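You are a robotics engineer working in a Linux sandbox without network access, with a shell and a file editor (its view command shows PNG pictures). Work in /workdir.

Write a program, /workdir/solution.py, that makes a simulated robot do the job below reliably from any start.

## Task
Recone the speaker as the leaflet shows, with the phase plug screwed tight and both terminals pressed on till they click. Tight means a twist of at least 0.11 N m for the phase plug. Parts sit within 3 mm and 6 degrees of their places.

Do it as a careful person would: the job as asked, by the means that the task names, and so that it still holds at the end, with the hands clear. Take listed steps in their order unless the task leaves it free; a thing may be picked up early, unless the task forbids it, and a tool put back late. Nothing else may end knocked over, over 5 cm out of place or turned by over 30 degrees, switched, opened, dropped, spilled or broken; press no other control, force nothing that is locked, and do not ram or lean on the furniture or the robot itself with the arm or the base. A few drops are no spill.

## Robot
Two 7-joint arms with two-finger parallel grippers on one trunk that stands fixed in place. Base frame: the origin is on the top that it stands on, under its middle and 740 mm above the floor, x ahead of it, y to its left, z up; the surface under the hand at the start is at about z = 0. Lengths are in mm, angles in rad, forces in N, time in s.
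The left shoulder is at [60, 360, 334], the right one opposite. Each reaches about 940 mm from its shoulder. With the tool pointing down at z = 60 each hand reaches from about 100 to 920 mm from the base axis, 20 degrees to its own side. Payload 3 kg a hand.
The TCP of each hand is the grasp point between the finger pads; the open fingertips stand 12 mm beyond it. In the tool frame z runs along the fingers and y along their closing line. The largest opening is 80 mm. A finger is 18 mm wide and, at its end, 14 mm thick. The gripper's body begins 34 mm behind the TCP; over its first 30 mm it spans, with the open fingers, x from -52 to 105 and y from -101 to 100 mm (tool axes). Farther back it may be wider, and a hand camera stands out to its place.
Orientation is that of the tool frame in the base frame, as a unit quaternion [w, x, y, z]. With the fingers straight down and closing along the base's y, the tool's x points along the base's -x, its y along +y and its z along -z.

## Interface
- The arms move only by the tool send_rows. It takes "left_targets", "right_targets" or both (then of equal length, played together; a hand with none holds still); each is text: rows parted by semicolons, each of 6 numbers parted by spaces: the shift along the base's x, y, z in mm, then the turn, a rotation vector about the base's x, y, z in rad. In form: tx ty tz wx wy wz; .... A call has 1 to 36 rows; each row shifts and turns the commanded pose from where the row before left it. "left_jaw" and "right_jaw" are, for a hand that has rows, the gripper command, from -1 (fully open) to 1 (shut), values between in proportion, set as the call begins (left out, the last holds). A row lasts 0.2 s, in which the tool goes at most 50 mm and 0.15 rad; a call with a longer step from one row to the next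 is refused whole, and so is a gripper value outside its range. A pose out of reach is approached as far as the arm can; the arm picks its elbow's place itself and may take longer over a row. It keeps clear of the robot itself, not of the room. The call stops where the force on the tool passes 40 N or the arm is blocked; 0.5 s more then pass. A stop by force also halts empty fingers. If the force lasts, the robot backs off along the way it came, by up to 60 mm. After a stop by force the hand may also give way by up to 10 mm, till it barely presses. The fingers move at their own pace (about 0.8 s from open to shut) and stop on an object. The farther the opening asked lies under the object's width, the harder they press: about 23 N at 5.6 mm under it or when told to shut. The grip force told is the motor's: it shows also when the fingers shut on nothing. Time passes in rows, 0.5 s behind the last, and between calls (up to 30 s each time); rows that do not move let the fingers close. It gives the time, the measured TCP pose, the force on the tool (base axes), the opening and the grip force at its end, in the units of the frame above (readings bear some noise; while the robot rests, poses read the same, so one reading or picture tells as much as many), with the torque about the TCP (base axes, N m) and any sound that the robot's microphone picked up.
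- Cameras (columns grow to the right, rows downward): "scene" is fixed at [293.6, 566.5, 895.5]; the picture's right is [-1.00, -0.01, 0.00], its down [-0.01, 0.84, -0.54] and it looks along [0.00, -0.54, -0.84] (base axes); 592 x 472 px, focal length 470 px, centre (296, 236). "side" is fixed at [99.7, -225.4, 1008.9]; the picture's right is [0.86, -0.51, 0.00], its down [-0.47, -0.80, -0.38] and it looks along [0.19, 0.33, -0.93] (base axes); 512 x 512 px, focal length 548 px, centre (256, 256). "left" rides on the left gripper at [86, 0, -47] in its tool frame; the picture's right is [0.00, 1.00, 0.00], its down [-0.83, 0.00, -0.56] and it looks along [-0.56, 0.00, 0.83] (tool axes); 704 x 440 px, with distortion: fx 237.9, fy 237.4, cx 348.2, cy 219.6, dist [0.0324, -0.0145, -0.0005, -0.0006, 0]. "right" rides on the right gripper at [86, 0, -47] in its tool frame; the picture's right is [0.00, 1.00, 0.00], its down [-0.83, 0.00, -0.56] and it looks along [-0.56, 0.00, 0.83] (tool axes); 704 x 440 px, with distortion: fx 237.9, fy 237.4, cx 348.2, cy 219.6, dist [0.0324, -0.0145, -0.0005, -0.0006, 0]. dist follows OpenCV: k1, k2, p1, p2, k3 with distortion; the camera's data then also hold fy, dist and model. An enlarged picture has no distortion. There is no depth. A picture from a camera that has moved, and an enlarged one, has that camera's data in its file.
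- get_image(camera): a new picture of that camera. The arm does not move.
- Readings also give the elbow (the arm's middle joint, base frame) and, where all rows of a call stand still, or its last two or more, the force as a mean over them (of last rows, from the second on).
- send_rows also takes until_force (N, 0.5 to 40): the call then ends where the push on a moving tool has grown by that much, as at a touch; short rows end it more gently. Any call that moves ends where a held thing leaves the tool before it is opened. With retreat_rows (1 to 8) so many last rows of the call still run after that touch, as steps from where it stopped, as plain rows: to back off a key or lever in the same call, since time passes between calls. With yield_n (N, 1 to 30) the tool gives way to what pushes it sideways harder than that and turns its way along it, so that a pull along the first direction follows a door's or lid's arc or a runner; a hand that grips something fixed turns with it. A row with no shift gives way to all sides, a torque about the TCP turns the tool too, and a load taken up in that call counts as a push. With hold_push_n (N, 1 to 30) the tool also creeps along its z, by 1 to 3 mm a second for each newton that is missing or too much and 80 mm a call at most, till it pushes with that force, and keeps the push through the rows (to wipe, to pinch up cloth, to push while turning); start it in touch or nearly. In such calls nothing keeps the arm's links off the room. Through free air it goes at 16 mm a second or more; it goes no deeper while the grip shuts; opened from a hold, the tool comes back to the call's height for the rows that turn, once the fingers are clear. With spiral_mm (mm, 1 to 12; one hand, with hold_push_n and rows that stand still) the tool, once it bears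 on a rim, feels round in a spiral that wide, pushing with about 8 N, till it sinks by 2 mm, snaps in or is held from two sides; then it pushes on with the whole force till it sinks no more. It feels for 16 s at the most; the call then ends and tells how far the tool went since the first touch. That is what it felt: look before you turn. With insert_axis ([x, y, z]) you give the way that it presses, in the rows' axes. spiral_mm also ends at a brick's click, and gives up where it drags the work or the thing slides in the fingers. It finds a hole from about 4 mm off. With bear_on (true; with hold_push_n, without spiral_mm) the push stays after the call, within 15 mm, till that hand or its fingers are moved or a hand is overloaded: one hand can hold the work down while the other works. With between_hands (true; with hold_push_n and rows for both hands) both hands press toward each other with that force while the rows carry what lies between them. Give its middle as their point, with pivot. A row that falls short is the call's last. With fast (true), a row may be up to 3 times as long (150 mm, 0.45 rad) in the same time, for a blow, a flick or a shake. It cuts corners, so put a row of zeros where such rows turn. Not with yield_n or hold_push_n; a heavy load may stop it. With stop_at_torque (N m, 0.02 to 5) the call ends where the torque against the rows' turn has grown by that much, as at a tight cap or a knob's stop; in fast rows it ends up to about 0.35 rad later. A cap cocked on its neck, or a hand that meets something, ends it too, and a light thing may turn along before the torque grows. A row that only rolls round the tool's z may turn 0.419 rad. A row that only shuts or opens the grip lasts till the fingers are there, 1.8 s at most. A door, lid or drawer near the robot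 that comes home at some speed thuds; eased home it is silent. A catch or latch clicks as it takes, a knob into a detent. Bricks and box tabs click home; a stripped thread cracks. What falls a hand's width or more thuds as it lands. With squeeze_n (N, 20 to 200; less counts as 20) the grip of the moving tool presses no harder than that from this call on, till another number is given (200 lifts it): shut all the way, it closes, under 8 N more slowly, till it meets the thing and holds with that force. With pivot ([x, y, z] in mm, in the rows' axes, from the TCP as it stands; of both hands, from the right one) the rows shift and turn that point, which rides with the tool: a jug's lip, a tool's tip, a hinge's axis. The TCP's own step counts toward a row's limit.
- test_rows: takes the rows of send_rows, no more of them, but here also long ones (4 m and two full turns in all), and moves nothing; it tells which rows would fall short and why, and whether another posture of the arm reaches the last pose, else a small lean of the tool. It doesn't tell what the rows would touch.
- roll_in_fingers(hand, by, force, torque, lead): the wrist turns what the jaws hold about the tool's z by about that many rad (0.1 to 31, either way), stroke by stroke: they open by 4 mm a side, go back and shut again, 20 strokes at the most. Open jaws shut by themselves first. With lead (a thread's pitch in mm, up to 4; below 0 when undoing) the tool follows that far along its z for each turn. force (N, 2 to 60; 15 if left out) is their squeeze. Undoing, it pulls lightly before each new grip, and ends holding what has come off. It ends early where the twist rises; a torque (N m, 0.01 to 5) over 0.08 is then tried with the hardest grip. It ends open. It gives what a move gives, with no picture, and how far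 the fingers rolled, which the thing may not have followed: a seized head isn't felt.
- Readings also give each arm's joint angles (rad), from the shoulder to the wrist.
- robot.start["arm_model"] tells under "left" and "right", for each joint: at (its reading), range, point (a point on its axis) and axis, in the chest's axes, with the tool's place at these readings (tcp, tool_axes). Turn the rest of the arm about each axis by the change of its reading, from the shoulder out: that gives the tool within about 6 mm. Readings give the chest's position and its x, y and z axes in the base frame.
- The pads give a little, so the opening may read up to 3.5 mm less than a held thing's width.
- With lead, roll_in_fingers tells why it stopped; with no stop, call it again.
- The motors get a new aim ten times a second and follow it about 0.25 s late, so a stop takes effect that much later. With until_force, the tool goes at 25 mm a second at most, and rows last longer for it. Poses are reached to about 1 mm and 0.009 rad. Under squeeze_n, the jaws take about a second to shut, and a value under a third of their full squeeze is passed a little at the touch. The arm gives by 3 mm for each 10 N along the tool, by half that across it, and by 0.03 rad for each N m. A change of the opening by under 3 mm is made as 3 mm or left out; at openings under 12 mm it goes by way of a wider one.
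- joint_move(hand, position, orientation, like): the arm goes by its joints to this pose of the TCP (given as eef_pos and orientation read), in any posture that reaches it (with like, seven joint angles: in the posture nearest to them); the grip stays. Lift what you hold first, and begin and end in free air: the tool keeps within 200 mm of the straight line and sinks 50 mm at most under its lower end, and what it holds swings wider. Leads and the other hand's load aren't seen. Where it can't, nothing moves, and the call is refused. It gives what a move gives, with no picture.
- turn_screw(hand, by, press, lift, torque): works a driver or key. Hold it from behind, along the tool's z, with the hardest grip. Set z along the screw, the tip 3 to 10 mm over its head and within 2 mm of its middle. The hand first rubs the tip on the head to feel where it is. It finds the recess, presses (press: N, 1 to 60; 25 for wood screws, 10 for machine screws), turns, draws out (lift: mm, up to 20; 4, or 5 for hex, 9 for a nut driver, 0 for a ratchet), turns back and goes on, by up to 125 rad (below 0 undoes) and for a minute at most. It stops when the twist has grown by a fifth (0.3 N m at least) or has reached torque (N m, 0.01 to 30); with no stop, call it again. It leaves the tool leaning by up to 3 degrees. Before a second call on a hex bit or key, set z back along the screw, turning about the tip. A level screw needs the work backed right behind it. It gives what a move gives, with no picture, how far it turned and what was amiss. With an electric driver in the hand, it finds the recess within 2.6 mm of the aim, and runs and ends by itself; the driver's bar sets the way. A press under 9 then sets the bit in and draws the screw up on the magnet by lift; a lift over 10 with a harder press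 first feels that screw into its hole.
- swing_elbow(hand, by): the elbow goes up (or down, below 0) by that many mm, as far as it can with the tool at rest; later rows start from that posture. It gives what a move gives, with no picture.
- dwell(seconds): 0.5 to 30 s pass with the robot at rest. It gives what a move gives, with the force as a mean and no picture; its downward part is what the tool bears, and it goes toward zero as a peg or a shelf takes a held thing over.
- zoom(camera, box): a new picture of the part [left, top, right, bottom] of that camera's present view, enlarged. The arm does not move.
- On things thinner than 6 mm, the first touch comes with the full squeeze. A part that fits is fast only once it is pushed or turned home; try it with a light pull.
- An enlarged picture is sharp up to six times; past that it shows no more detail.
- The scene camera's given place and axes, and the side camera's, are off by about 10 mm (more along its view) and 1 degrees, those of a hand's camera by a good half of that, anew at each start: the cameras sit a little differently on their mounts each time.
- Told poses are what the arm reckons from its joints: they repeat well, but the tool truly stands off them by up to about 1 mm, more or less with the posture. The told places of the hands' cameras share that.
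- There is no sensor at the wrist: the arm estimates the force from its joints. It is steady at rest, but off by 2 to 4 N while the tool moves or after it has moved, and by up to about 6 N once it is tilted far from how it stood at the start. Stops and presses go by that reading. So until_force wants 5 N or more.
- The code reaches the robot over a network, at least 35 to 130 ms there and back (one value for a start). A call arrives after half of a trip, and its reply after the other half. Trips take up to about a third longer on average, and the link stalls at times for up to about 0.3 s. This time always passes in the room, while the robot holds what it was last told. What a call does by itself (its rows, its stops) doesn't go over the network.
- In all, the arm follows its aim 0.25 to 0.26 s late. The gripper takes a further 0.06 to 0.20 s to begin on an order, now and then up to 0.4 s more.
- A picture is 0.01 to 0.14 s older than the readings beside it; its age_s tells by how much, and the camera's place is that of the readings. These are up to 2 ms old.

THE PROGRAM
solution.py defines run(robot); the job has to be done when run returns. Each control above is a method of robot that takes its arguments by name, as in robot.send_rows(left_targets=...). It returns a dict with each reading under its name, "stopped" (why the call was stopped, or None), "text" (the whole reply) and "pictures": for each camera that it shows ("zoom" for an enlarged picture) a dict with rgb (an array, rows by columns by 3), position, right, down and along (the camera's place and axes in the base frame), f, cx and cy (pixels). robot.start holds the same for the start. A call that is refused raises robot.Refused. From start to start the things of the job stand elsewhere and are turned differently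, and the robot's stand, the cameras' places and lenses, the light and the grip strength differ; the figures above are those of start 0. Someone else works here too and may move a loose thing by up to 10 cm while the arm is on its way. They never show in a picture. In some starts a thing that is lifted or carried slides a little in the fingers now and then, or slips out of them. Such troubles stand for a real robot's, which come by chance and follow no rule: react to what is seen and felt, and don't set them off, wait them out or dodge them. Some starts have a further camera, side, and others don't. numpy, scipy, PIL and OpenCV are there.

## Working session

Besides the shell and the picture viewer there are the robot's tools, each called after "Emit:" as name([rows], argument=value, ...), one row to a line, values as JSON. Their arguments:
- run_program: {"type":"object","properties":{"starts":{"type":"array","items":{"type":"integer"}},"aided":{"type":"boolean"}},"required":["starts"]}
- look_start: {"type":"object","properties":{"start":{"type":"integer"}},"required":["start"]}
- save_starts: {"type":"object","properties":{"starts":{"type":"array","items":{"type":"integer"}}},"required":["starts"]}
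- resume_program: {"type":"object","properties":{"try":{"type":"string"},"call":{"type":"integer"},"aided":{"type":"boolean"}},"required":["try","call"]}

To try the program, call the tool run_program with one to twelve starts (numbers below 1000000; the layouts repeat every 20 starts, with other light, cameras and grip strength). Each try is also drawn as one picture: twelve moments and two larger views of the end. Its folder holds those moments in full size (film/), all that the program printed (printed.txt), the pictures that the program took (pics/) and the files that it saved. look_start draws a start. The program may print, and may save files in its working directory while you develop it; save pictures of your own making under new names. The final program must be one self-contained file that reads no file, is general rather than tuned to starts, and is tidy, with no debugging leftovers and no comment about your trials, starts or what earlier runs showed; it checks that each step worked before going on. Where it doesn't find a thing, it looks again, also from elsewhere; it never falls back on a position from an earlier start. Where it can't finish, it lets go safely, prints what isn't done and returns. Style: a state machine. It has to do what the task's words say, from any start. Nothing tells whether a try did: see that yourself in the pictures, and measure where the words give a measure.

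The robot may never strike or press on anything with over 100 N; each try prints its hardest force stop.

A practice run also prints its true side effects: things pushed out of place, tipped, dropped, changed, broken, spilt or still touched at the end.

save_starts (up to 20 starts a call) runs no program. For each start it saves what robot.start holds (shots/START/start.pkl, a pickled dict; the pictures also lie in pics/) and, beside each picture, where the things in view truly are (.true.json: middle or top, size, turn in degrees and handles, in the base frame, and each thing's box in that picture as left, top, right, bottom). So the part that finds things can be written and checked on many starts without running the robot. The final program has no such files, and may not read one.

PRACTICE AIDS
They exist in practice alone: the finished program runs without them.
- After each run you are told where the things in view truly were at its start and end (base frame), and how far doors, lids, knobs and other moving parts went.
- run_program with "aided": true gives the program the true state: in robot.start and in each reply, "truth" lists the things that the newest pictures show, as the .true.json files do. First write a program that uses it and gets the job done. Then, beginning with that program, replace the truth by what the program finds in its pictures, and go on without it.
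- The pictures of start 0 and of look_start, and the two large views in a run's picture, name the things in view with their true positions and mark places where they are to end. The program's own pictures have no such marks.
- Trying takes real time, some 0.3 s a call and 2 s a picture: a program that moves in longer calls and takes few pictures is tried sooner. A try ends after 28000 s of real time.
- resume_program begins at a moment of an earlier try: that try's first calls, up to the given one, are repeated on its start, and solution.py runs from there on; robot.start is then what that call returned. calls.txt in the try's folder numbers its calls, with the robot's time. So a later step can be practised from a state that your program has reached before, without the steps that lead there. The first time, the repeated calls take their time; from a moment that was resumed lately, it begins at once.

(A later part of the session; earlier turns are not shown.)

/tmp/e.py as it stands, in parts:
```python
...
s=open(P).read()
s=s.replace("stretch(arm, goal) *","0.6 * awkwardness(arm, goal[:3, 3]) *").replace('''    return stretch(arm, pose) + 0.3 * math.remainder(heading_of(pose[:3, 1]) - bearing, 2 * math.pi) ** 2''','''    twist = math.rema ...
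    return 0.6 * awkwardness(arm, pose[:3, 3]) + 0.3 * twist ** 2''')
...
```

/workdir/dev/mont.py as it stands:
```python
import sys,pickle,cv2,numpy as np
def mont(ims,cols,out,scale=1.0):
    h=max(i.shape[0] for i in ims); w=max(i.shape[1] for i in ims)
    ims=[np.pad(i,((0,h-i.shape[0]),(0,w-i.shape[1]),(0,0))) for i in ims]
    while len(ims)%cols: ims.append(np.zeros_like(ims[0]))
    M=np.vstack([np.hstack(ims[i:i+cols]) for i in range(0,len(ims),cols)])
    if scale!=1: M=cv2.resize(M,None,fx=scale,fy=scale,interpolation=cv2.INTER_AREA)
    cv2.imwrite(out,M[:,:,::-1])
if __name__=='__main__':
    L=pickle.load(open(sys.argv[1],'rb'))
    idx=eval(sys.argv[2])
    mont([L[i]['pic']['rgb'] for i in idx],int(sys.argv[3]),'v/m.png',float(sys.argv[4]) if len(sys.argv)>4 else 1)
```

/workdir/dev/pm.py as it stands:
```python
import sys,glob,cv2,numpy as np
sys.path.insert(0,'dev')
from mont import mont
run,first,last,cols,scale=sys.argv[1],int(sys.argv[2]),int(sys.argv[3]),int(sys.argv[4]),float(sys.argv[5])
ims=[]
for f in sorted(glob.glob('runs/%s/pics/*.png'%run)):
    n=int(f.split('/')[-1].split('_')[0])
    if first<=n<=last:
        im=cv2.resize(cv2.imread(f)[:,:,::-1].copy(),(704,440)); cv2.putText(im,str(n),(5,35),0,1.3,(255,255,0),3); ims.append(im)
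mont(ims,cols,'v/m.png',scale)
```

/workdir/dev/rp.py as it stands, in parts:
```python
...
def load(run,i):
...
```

View /workdir/runs/038_start1011/film.png

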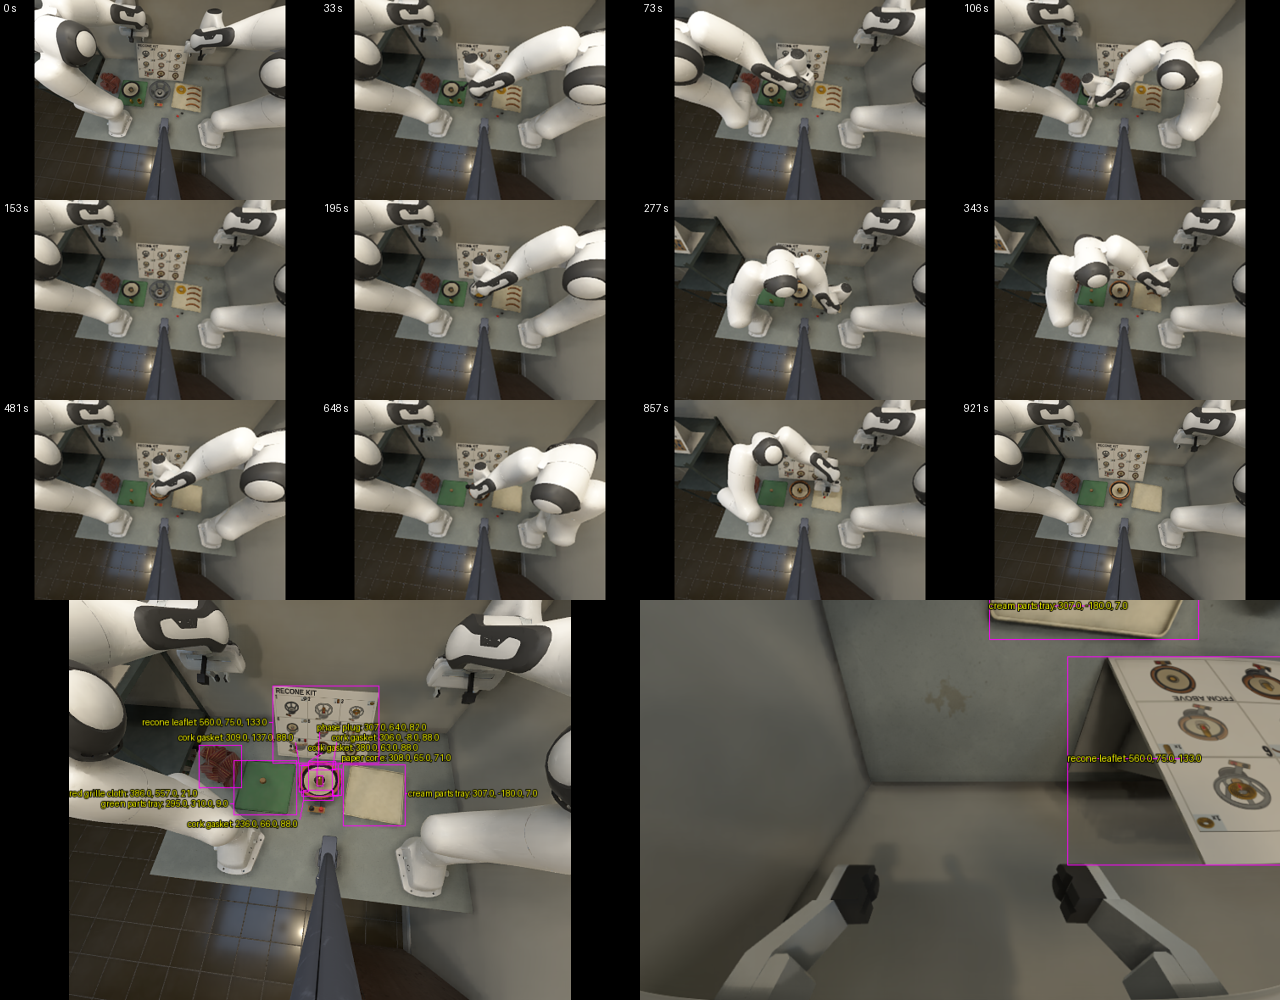

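View /workdir/runs/039_start1109/film.png

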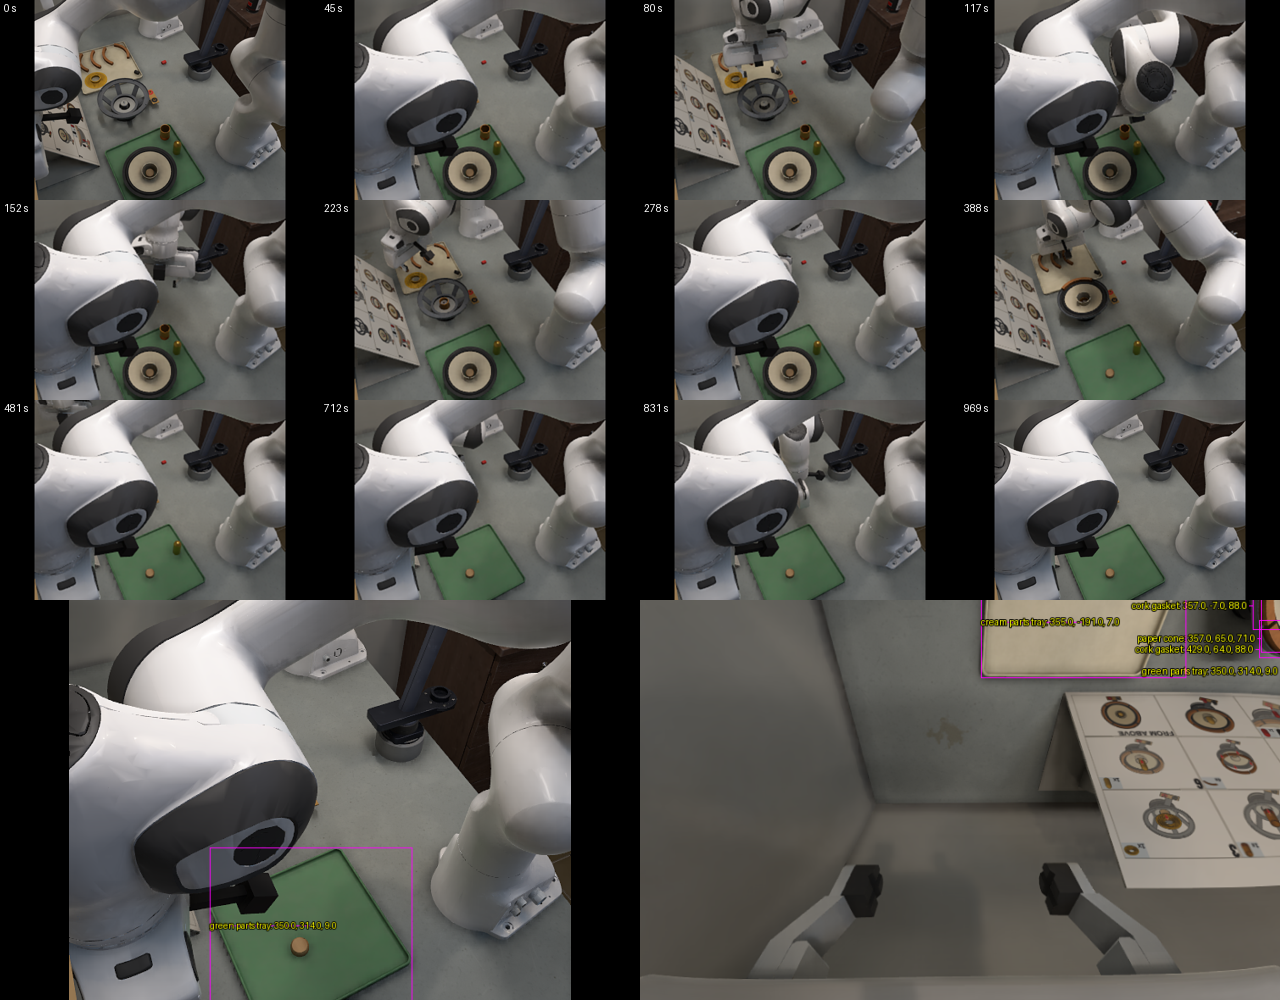

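```bash
cd /workdir && sed -n 1565,1863p solution.py; cat runs/038_start1011/pics/008_zoom.json; ls runs/038_start1011/pics/*.png | wc -l
```

```text
            fit(pictures, [basket], [], 3, [3, 3, 0, 0, 0, 0.02], mount_slack=[3] * 3 + [0.01] * 3)
            arm.camera.calibrated = all(fit([picture], [basket], [], 0, [0] * 6) > 0.3 for picture in pictures)
        return arm.camera.calibrated

    def sees_part(self):
        """Look at the loose part from where the hand is, and correct its pose."""
        part = self.part
        found = refined(self.arm.look(part.middle, 2 * part.model.reach + 30), part, self.world.others(part), 4)
        if found.quality > SEEN_WELL:
            part.become(found)
        return found.quality > SEEN_WELL

    def grips_part(self):
        """Bring the held part's pose up to date, and tell whether it is still between the fingers."""
        self.part.pose = self.arm.pose @ invert(self.take.hold)
        return abs(self.arm.read("opening") - self.take.width) < 3.5

    def measure_hold(self, picture=None):
        """Find how the part lies in the fingers, and tell whether it is still there."""
        part, arm = self.part, self.arm
        if not self.grips_part():
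            return False
        picture = picture or arm.look(part.middle, 2 * part.model.reach + 30)
        part.become(fitted_in_hand(picture, part, self.world.others(part), arm.pose, self.first_hold))
        self.take.hold = invert(part.pose) @ arm.pose
        return True

    def was_tried(self, take):
        """Whether much the same take has been tried before, with the part where it is now."""
        grasp, earlier = self.part.pose @ take.hold, self.grasps[take.arm, take.model]
        return any(length(difference(pose, grasp) * (1, 1, 1, 30, 30, 30)) < 12 for pose in earlier)

    def let_go(self):
        self.arm.grip(self.take.opening if self.first_hold is None else self.take.release)
        self.arm.rise(HOVER, pace=10, until_force=10)

    # States

    def survey(self):
        """Find the basket, calibrate both cameras on it, and find everything else."""
        world, pictures = self.world, []
        for arm in self.arms:
            arm.move(shift(min(arm.pose[0, 3], arm.park[0, 3]), arm.pose[1, 3], arm.park[2, 3]) @ pointing())
            arm.unwind()
        for arm in self.arms:
            for spot in OVERVIEWS[arm.side]:
                if not arm.camera.calibrated and self.travel(arm, shift(*spot, 270) @ pointing(0, 30 * DEG)):
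                    arm.camera.mount = np.eye(4)
                    pictures.append(arm.look())
                    world.complete(pictures[-1], [BASKET, LEAFLET])
                    if world.speaker and not self.calibrate(arm):
                        world.forget(world.speaker[0])
            if not arm.camera.calibrated:
                return self.give_up
        world.things = [*FIXTURES, *world.speaker]
        for picture in pictures:
            world.update(picture, [LEAFLET])
            world.update(picture, TRAYS)
        world.add_cloth(pictures[-1])
        for picture in pictures:
            world.update(picture, PARTS)
        return self.choose

    def choose(self):
        """Choose a part for the first step that is not done."""
        self.take = self.first_hold = None
        if not self.world.open_seats:
            return self.review
        self.rounds += 1
        if self.rounds > MOST_ROUNDS:
            return self.give_up
        if self.world.missing:
            return next(self.searches)
        parts = [part for seat in self.world.open_seats for part in self.world.loose(seat.model)]
        self.part = min(parts, key=lambda part: self.tries[part] - 3 * self.world.lies_on_speaker(part))
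        self.tries[self.part] += 1
        return self.inspect

    def search(self):
        """Look for a missing part, first where the last one was and then all over the bench."""
        spots = LOOKOUTS if self.part is None else [self.part.middle[:2], *LOOKOUTS]
        for spot in spots:
            arm = self.go_to_see(Thing(PEG, shift(*spot)), distance=(290, 215)[self.rounds % 2])
            if arm:
                picture = arm.look()
                self.world.complete(picture, [LEAFLET, *TRAYS])
                self.world.update(picture, PARTS)
                if not self.world.missing:
                    break
        return self.choose

    def hunt(self):
        """Look from three sides for a missing part that leans on something, where it last was and on the speaker."""
        self.sight_speaker()
        for target in [*(Thing(PEG, shift(*part.middle[:2])) for part in [self.part] if part), self.world.speaker[0]]:
            pictures = []
            for arm, pose in self.planner().views(target, self.arms, 270):
                eye = (pose @ arm.eye)[:3, 3]
                if len(pictures) < 3 and all(length(eye - p.eye) > 150 for p in pictures) and self.travel(arm, pose):
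                    pictures.append(arm.look(target.middle, 340))
            for model in self.world.missing:
                self.world.hunt(pictures, model, target.middle)
            if not self.world.missing:
                break
        return self.choose

    def inspect(self):
        """See the part and its neighbours from near by."""
        part, arm = self.part, self.go_to_see(self.part)
        if arm:
            picture = arm.look()
            self.world.follow_trays(picture)
            self.world.update(picture, PARTS)
            if self.world.pin_down(arm.look(part.middle, 2 * part.model.reach + 40), part):
                return self.approach
        self.world.forget(part)
        return self.choose

    def approach(self):
        """Bring an open hand over the part. The cone and the plug hide their seats, so their hand looks there first."""
        part, sighted = self.part, None
        takes = itertools.filterfalse(self.was_tried, self.planner(part).takes(part))
        for take in itertools.islice(takes, 80):
            if part.model in (CONE, PLUG) and take.purpose == SEAT and take.arm is not sighted:
                sighted = take.arm
                self.sight_speaker([take.arm])
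            take.arm.grip(take.opening)
            grasp = part.pose @ take.hold
            if self.travel(take.arm, raised(grasp, HOVER), grasp):
                self.take = take
                return self.pick
        self.grasps.clear()
        return self.choose

    def pick(self):
        """Go down over the part, shut the fingers on it and lift it."""
        arm, take, part = self.arm, self.take, self.part
        before, insists = part.middle, self.tries[part] > 1 or take.purpose != SEAT
        self.grasps[arm, part.model].append(part.pose @ take.hold)
        if not self.sees_part() or length(part.middle - before) > 6:
            return self.choose
        looks_level = (part.pose @ take.hold)[2, 0] < -0.2
        near = arm.steer(raised(part.pose @ take.hold, 5), pace=6) and (looks_level or self.sees_part() or insists)
        if near and arm.steer(part.pose @ take.hold):
            self.origin = part.pose
            arm.grip(0)
            if take.purpose == SHIFT and arm.read("opening") > 8:
                take.width = arm.read("opening")
            self.first_hold = take.hold = take.straighten @ centred(invert(part.pose) @ arm.pose, take.hold)
            if self.grips_part() and arm.rise(8, pace=2, until_force=10) and arm.rise(HOVER, pace=15):
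                if part.model is CONE and not self.world.all(PEG):
                    self.world.things.append(Thing(PEG, self.world.first_seen[CONE]))
                if self.measure_hold():
                    return self.carry if take.purpose == SEAT else self.set_down
        return self.release

    def set_down(self):
        """Set the held part down on a free place, or back where it was."""
        arm, take, part = self.arm, self.take, self.part
        free = itertools.islice(self.planner(part).set_downs(take, self.origin[:3, 3]), 12)
        for pose in itertools.chain(free, [self.origin @ take.hold]):
            arrived = self.travel(arm, raised(pose, 30), pose, loaded=True)
            if not self.measure_hold():
                break
            if arrived:
                self.tries[part] = 0
                break
        if self.grips_part():
            arm.rise(self.world.floor(part.middle) - part.points[:, 2].min() - 2, pace=3, until_force=5)
            self.grips_part()
        return self.release

    def release(self):
        """Open the hand and take it up from a part that is not seated. If the part has got away, it is missing."""
        if self.first_hold is not None and not self.grips_part():
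            self.world.forget(self.part)
        self.let_go()
        return self.choose

    def carry(self):
        """Bring the held part over a seat."""
        self.catches, self.fastened = 0, False
        for self.seat, self.spin in itertools.islice(self.planner(self.part).seatings(self.take), 12):
            if self.travel(self.arm, raised(self.seat_pose, self.seat.entry + 16), self.seat_pose, loaded=True):
                return self.align
            if not self.grips_part():
                return self.release
        return self.set_down

    def align(self):
        """Line the held part up with its seat on the way down, by pictures that show both."""
        arm, part, seat = self.arm, self.part, self.seat
        for height in (9, 4, 1):
            if height > 1:
                self.grips_part()
                picture = arm.look(part.pose[:3, 3], 2 * part.model.reach + 70)
                if not self.measure_hold(picture):
                    return self.check
                before = self.seat_pose
                if part.model is not CONE and not self.world.follow_seat(picture, seat):
                    return self.set_down
                if length((self.seat_pose - before)[:3, 3]) > 8:
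                    return self.carry
            arm.steer(raised(self.seat_pose, seat.entry + height) @ shift(*AIM_OFFSETS[self.catches]))
        return self.insert

    def insert(self):
        """Lower the part, going along with what guides it sideways. If it stops too soon, it has caught."""
        arm = self.arm
        arm.clicked = False
        for push in (6, 6, 8, 10):
            before = arm.pose
            arm.rise(-self.way_left - 1.5, pace=2, until_force=push)
            if not self.grips_part():
                return self.check
            if self.way_left < 1.5:
                return {PLUG: self.screw, BLACK: self.press, RED: self.press}.get(self.seat.model, self.check)
            arm.move(shift(*(arm.pose - before)[:2, 3]) @ arm.aim)
        self.catches += 1
        arm.rise(self.seat.entry + 16 - self.seat.rest - self.way_left, pace=5)
        return self.align if self.catches < len(AIM_OFFSETS) else self.set_down

    def screw(self):
        """Turn the plug down its thread till the twist is reached, with the tool on the plug's axis."""
        arm, top = self.arm, self.world.place(self.seat) @ shift(z=self.seat.rest + PLUG.grip.height)
        upright = shift(*top[:3, 3]) @ pointing(heading_of(arm.pose[:3, 1]) - 90 * DEG)
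        if lean(arm.pose, upright) > 2 * DEG or length((arm.pose - upright)[:2, 3]) > 1.5:
            arm.grip(self.take.release)
            arm.steer(upright)
        for _ in range(3):
            reply = arm.call("roll_in_fingers", hand=arm.side, by=31, force=20, torque=PLUG_TWIST, lead=PLUG_LEAD)
            arm.aim = arm.pose
            self.fastened = "rose to the torque asked for" in reply["text"]
            if self.fastened or "hold nothing" in reply["text"]:
                break
        return self.check

    def press(self):
        """Press the terminal on, a little at a time, till it clicks."""
        arm = self.arm
        for _ in range(14):
            if not arm.clicked and arm.read("force")[2] < MOST_PRESS:
                arm.rise(-1)
        self.fastened = arm.clicked
        arm.rise((arm.pose - arm.aim)[2, 3], pace=2)
        return self.check

    def check(self):
        """Let go of the part, and see whether it sits in its place."""
        part, seat, world = self.part, self.seat, self.world
        part.pose = world.place(seat) @ turn(z=self.spin)
        self.let_go()
        picture = self.arm.look(part.middle, 2 * part.model.reach + 70)
        world.follow_seat(picture, seat)
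        if self.fastened:
            part.pose = world.place(seat)
        if self.fastened or world.sits(picture, part, seat) and not seat.rest:
            world.seated[seat], self.rounds = part, 0
        return self.choose

    def review(self):
        """See that the gaskets, which nothing holds down, are still in their places."""
        self.reviews += 1
        picture = self.sight_speaker()
        for seat, part in list(self.world.seated.items()):
            if picture and seat.model is GASKET and not self.world.sits(picture, part, seat):
                del self.world.seated[seat]
        if len(self.world.seated) == sum(map(len, STEPS)):
            return self.finish
        return self.choose if self.reviews < 3 else self.give_up

    def recover(self):
        """After a refused call or another fault, put down what is held, and go on unless faults keep coming."""
        if self.faults <= MOST_FAULTS and self.first_hold is not None and self.grips_part():
            return self.set_down
        if self.faults < MOST_FAULTS:
            return self.choose if all(arm.camera.calibrated for arm in self.arms) else self.survey
        return self.give_up if self.faults <= MOST_FAULTS + 1 else None

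    def give_up(self):
        undone = [seat.model.name for step in STEPS for seat in step if seat not in self.world.seated]
        print("Not done:", ", ".join(undone))
        return self.finish

    def finish(self):
        for arm in self.arms:
            self.park(arm)


def run(robot):
    job = Job(robot)
    state = job.survey
    while state:
        try:
            state = state()
        except Exception as fault:
            print(f"Fault in {state.__name__}: {fault!r}")
            job.faults += 1
            state = job.recover
{"position": [278.1, -111.2, 353.9], "right": [-0.0024, 1.0, -0.0014], "down": [0.9974, 0.0026, 0.0716], "along": [0.0716, -0.0012, -0.9974], "f": 220.3, "cx": 342.9, "cy": 219.0, "age_s": 0.036}138
```

```bash
cd /workdir && cat > dev/searches.py <<'E'
import glob,json,re
for d in sorted(glob.glob('runs/03[89]_*')):
    shots={}
    for f in glob.glob(d+'/pics/*.json'):
        n=int(f.split('/')[-1].split('_')[0])
        if n: shots[n]=json.load(open(f))
    ns=sorted(shots)
    full=[n for n in ns if shots[n]['f']<240]
    insp=[n for n in full if n+1 in shots]
    lone=[n for n in full if n+1 not in shots and insp and n>insp[0]]
    rolls=[l.split()[0] for l in open(d+'/calls.txt') if 'roll_in' in l]
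    print(d[5:],'inspections',len(insp),'searches at',lone,'rolls',rolls)
E
python3 dev/searches.py
```

```text
038_start1010 inspections 15 searches at [156, 161, 167, 169, 175, 195, 200, 203, 226, 232, 234, 258, 263, 265] rolls ['321', '322']
038_start1011 inspections 15 searches at [154, 160, 165, 167, 230, 232, 262, 264, 364, 380] rolls ['440', '441']
038_start1012 inspections 15 searches at [128, 130, 156, 161, 167, 169, 175, 235, 240, 243, 274, 276, 306, 308] rolls ['376', '377']
038_start1013 inspections 15 searches at [177, 179, 243, 245, 274, 277] rolls ['339', '340']
038_start1014 inspections 15 searches at [165, 171, 176, 178, 210, 213, 280, 282, 310, 313] rolls ['347', '348']
038_start1015 inspections 15 searches at [152, 158, 164, 166, 230, 233, 262, 264, 287, 294, 296] rolls ['347', '348']
038_start1016 inspections 16 searches at [153, 158, 164, 166, 172, 208, 211, 240, 242, 309, 311] rolls ['374', '375']
038_start1017 inspections 14 searches at [156, 161, 167, 169, 215, 217, 246, 248] rolls ['315', '316']
038_start1018 inspections 13 searches at [74, 84, 91, 95, 99, 106, 196, 201, 206, 209, 234, 240, 242, 307, 310, 338, 340] rolls ['343', '344']
038_start1019 inspections 14 searches at [124, 155, 161, 167, 169, 175, 243, 245, 274, 276, 300, 307, 309] rolls ['312', '313']
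039_start1100 inspections 15 searches at [150, 155, 161, 163, 196, 199, 228, 230, 259, 262] rolls ['345', '346']
039_start1101 inspections 17 searches at [156, 161, 167, 169, 204, 314, 316] rolls ['382', '383']
039_start1102 inspections 13 searches at [155, 160, 166, 168, 201, 203, 232, 234, 263, 266] rolls ['302', '303']
039_start1103 inspections 15 searches at [155, 160, 166, 168, 198, 200, 231, 234, 266, 269] rolls ['355', '356']
039_start1104 inspections 16 searches at [154, 159, 165, 167, 208, 211, 240, 242, 312, 314] rolls ['361', '362']
039_start1105 inspections 15 searches at [155, 160, 166, 168, 201, 203, 232, 234, 264, 266] rolls ['387', '388']
039_start1106 inspections 16 searches at [79, 185, 190, 195, 197] rolls ['328', '329']
039_start1107 inspections 13 searches at [151, 157, 163, 165, 174, 200, 202, 232, 234, 264, 266] rolls ['301', '302']
039_start1108 inspections 15 searches at [155, 160, 166, 168, 200, 202, 231, 234, 263, 265] rolls ['348', '349']
039_start1109 inspections 16 searches at [87, 98, 101, 108, 223, 225, 279, 281, 310, 312] rolls ['409', '410']
```

```bash
cd /workdir && for r in 038_start1011 038_start1016 039_start1101 039_start1109; do python3 dev/pm.py $r 395 700 8 0.3 && cp v/m.png v/end_$r.png; done; cat > dev/searches.py <<'E'
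import glob,json
for d in sorted(glob.glob('runs/03[89]_*')):
    shots={}
    for f in glob.glob(d+'/pics/*.json'):
        n=int(f.split('/')[-1].split('_')[0])
        if n: shots[n]=json.load(open(f))
    ns=sorted(shots)
    # whole-frame pictures: lowest f of the run, centred
    fs=sorted(round(shots[n]['f'],1) for n in ns)
    whole={round(shots[n]['f'],1) for n in ns[:1]}
    from collections import Counter
    c=Counter((round(s['f'],1),round(s['cx']),round(s['cy'])) for s in shots.values())
    keys=[k for k,v in c.items() if k[0]<240 and abs(k[1]-345)<15 and abs(k[2]-219)<10]
    full=[n for n in ns if (round(shots[n]['f'],1),round(shots[n]['cx']),round(shots[n]['cy'])) in keys]
    insp=[n for n in full if n+1 in shots]
    lone=[(n,round(shots[n]['position'][2])) for n in full if n+1 not in shots and n>insp[0] and shots[n]['position'][2]>185]
    print(d[5:],len(insp),lone)
E
python3 dev/searches.py
```

```text
038_start1010 15 []
038_start1011 15 [(364, 294), (380, 294)]
038_start1012 15 []
038_start1013 15 []
038_start1014 15 []
038_start1015 15 []
038_start1016 16 []
038_start1017 14 []
038_start1018 13 [(74, 234), (84, 293), (91, 292), (95, 293), (99, 293), (106, 294)]
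038_start1019 14 []
039_start1100 15 []
039_start1101 17 []
039_start1102 13 []
039_start1103 15 []
039_start1104 16 []
039_start1105 15 []
039_start1106 16 [(79, 295)]
039_start1107 13 []
039_start1108 15 []
039_start1109 16 [(87, 295), (98, 295), (101, 295), (108, 240)]
```

View /workdir/v/end_038_start1011.png

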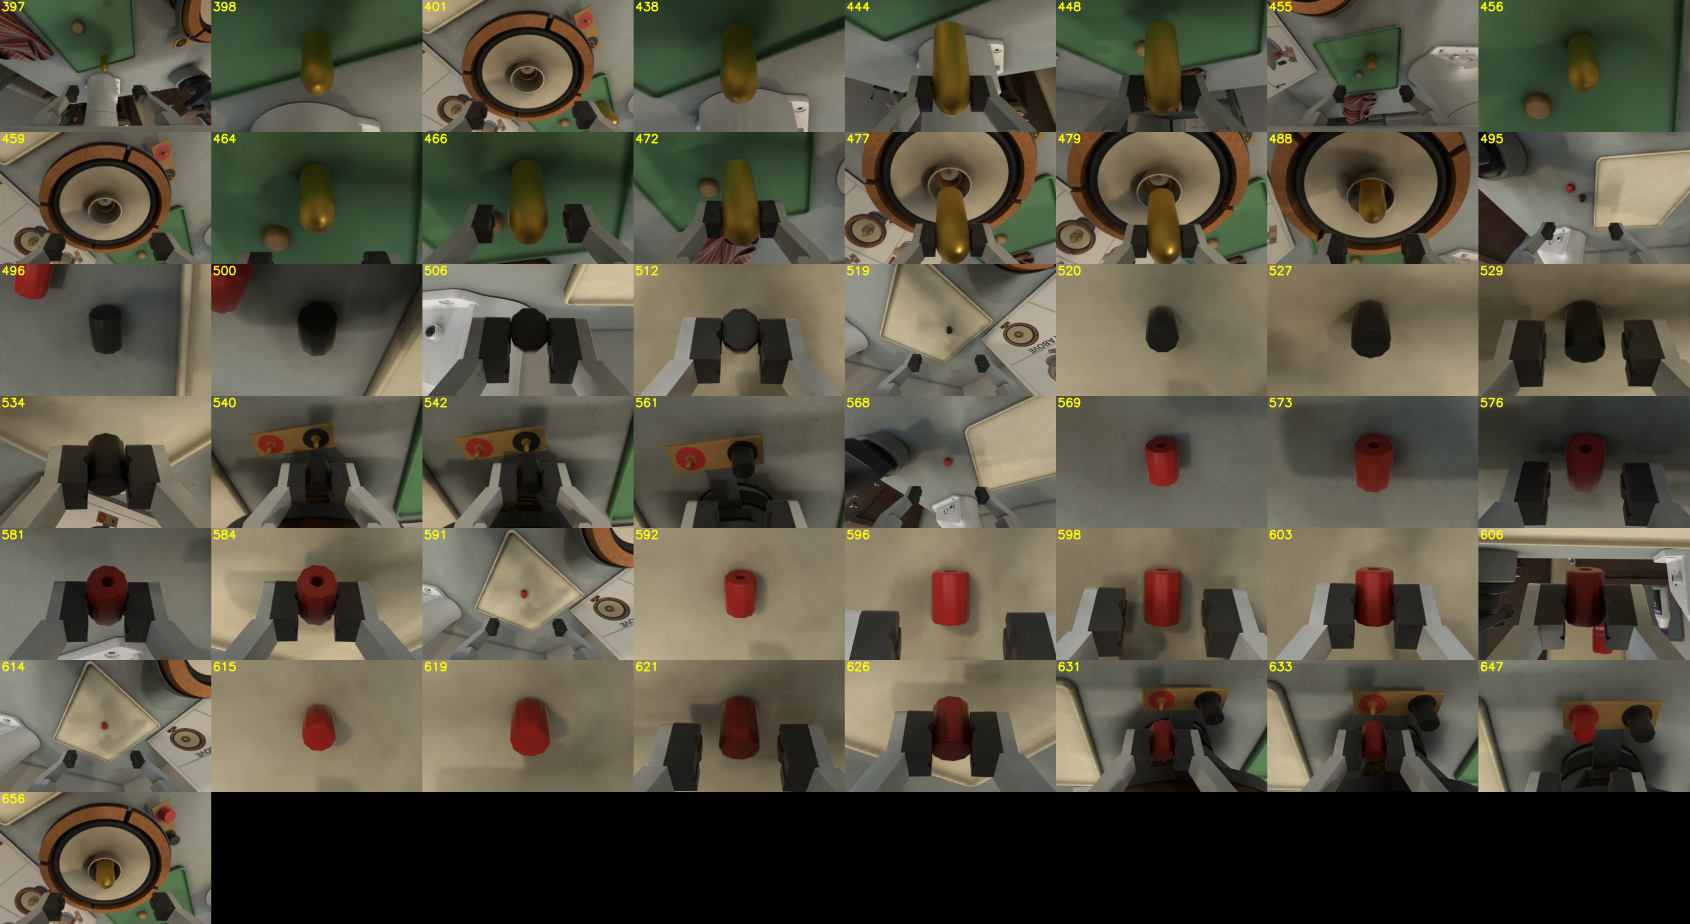

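```bash
cd /workdir && python3 dev/pm.py 038_start1011 335 398 6 0.36 && cp v/m.png v/a.png; python3 dev/pm.py 039_start1101 0 700 14 0.18 && cp v/m.png v/b.png; python3 dev/pm.py 038_start1016 0 700 14 0.18 && cp v/m.png v/c.png; python3 dev/pm.py 039_start1109 0 700 14 0.18 && cp v/m.png v/d.png
```

```text
(no output)
```

View /workdir/v/a.png

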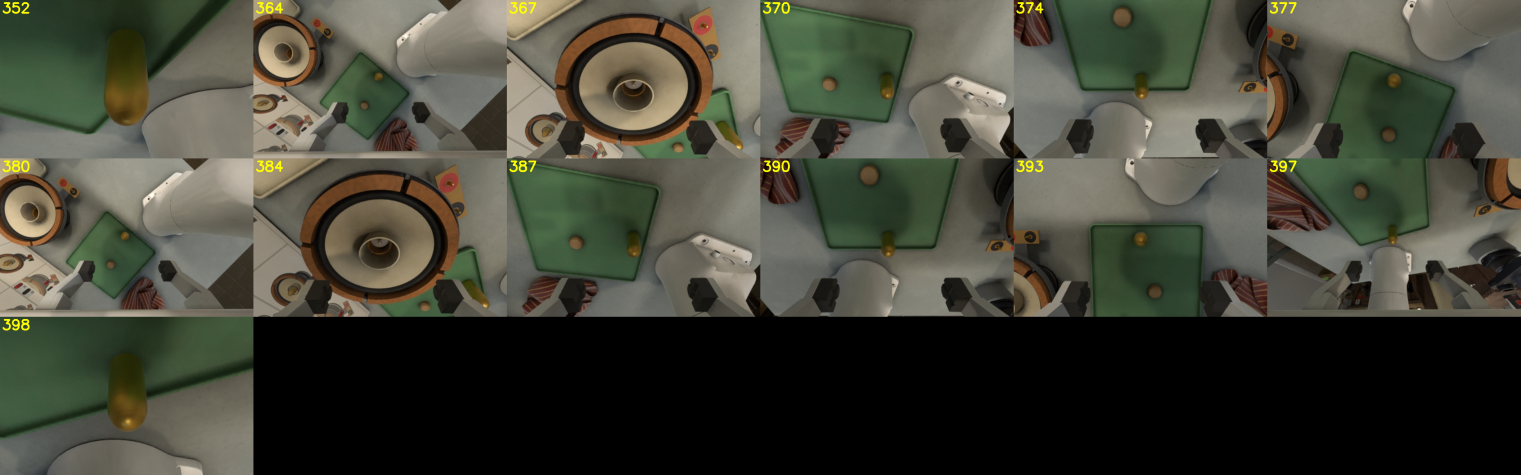

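View /workdir/v/b.png

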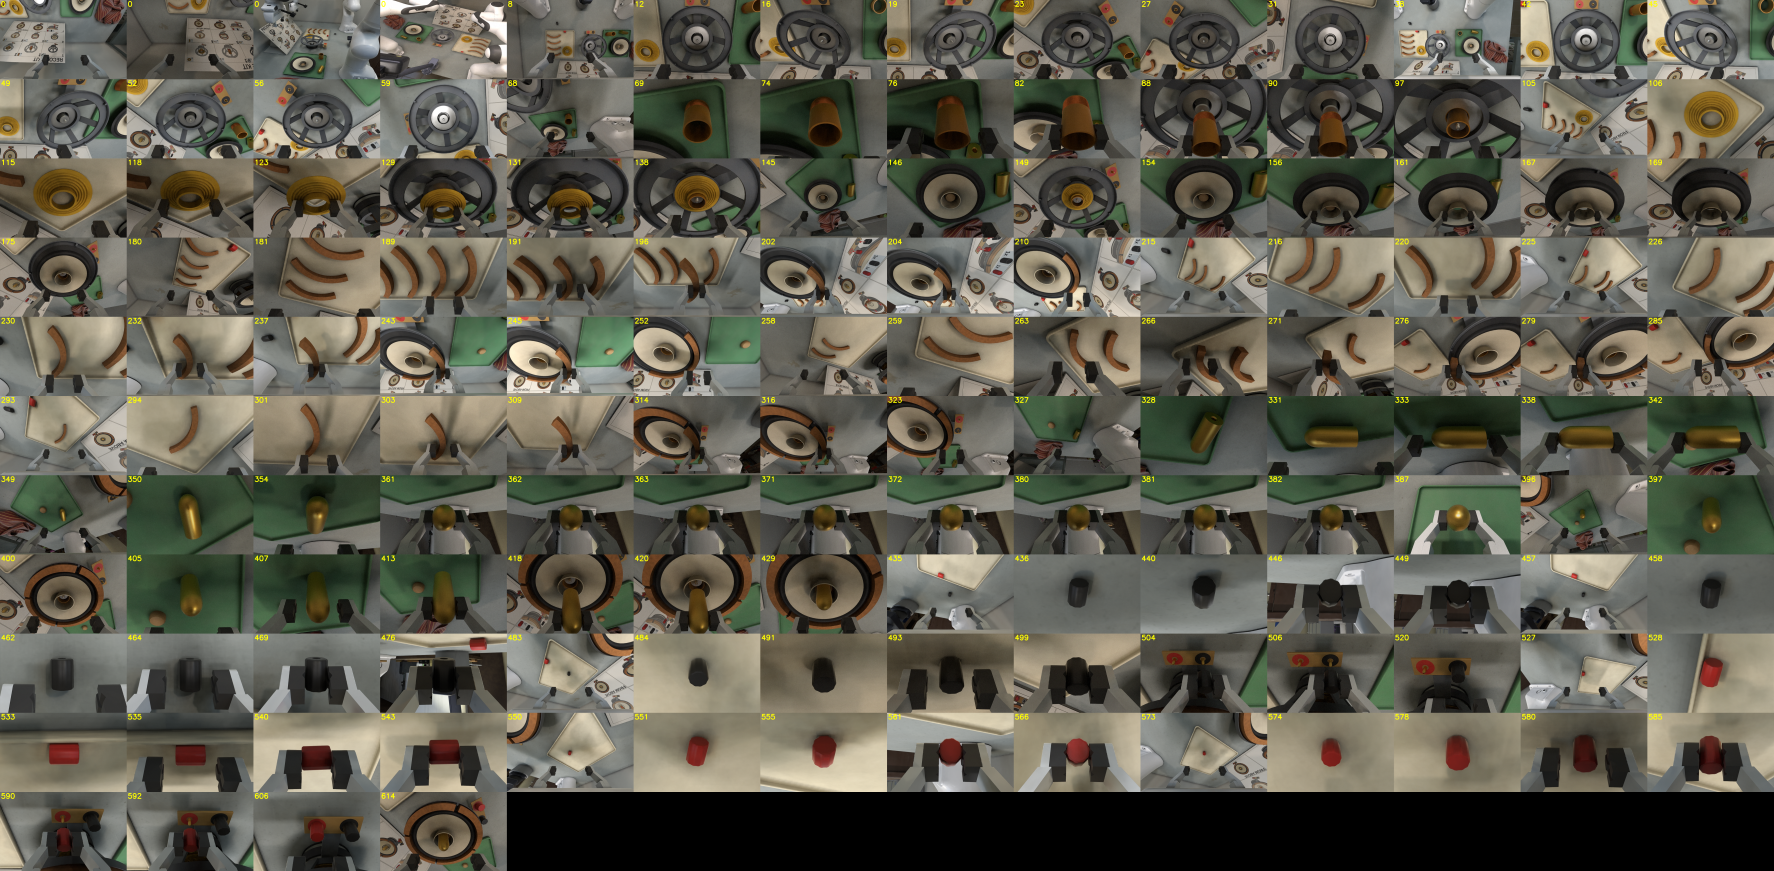

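View /workdir/v/c.png

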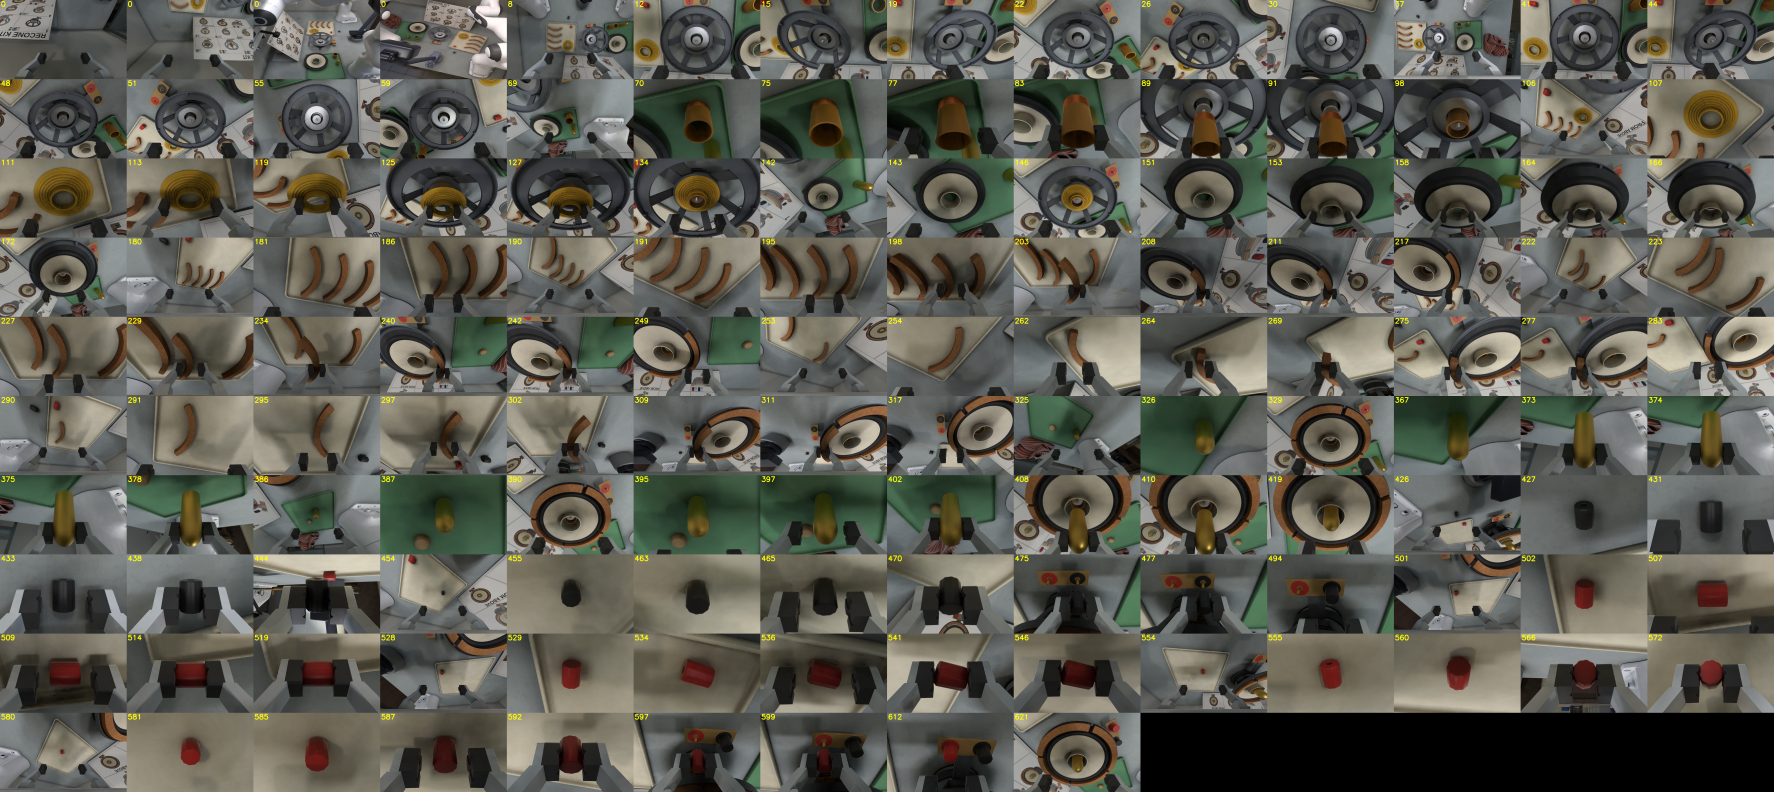

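View /workdir/v/d.png

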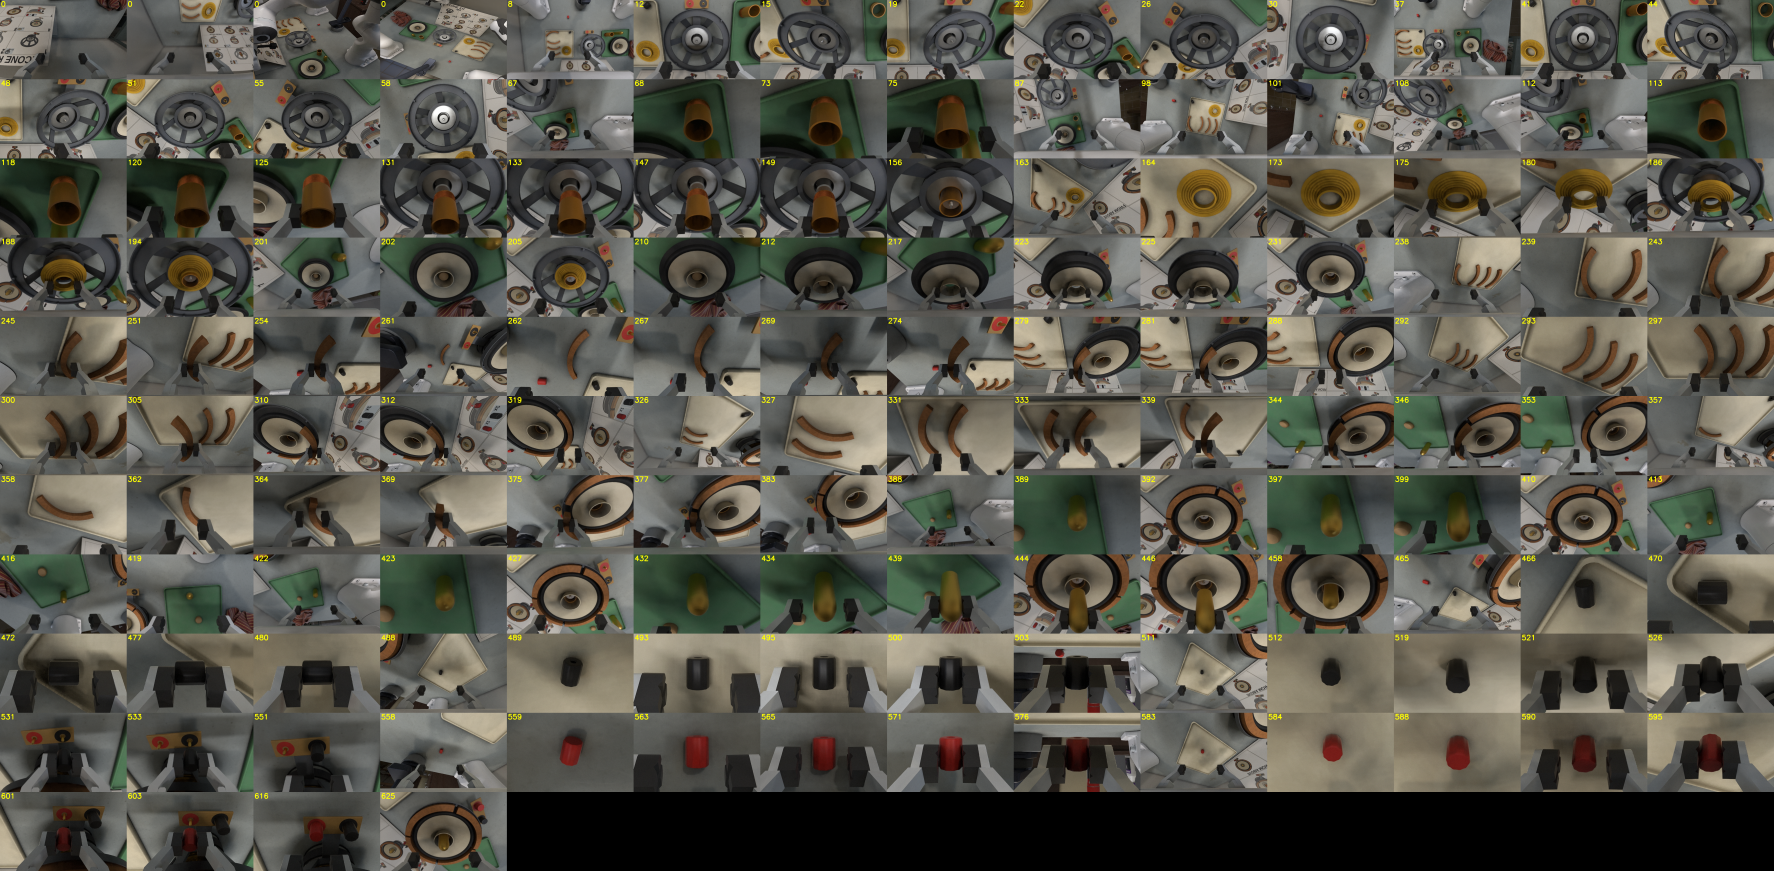

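```bash
cd /workdir && python3 dev/pm.py 038_start1018 56 140 7 0.3 && cp v/m.png v/a.png; python3 dev/pm.py 039_start1106 56 125 7 0.3 && cp v/m.png v/b.png; cat > dev/hunts.py <<'E'
import glob,json
for d in sorted(glob.glob('runs/03[89]_*')):
    shots={}
    for f in glob.glob(d+'/pics/*.json'):
        n=int(f.split('/')[-1].split('_')[0])
        if n>62: shots[n]=json.load(open(f))
    high=[(n,round(s['position'][2]),round(s['f'])) for n,s in sorted(shots.items()) if n+1 not in shots and n-1 not in shots and s['position'][2]>205 and 240<s['f']<420]
    print(d[5:],high)
E
python3 dev/hunts.py; cmp solution.py dev/final_038.py && echo unchanged
```

```text
038_start1010 []
038_start1011 [(367, 205, 354), (370, 235, 356), (374, 235, 356), (377, 295, 381), (384, 205, 353), (387, 236, 354), (390, 236, 355), (393, 295, 379), (401, 205, 353), (656, 206, 355)]
038_start1012 []
038_start1013 []
038_start1014 [(366, 205, 356), (563, 206, 354)]
038_start1015 [(146, 206, 353)]
038_start1016 []
038_start1017 [(329, 206, 358)]
038_start1018 []
038_start1019 [(149, 205, 346)]
039_start1100 []
039_start1101 []
039_start1102 []
039_start1103 []
039_start1104 []
039_start1105 [(578, 205, 359)]
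039_start1106 []
039_start1107 []
039_start1108 []
039_start1109 [(413, 235, 368), (416, 235, 369), (419, 295, 395)]
unchanged
```

View /workdir/v/a.png

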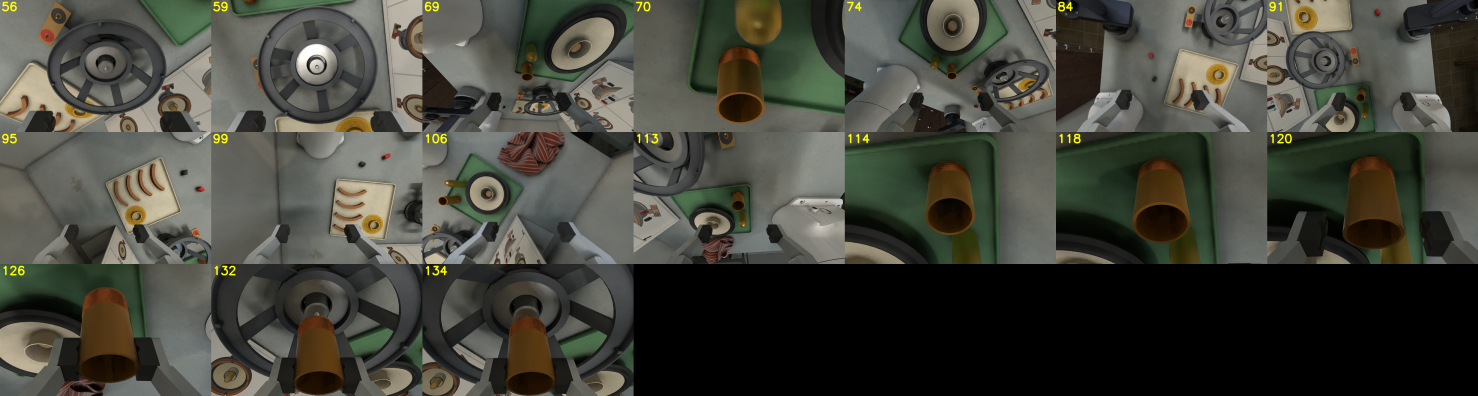

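View /workdir/v/b.png

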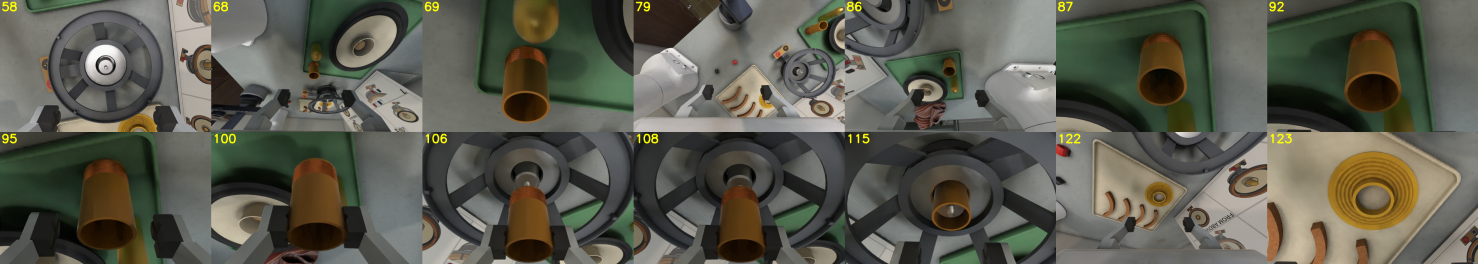

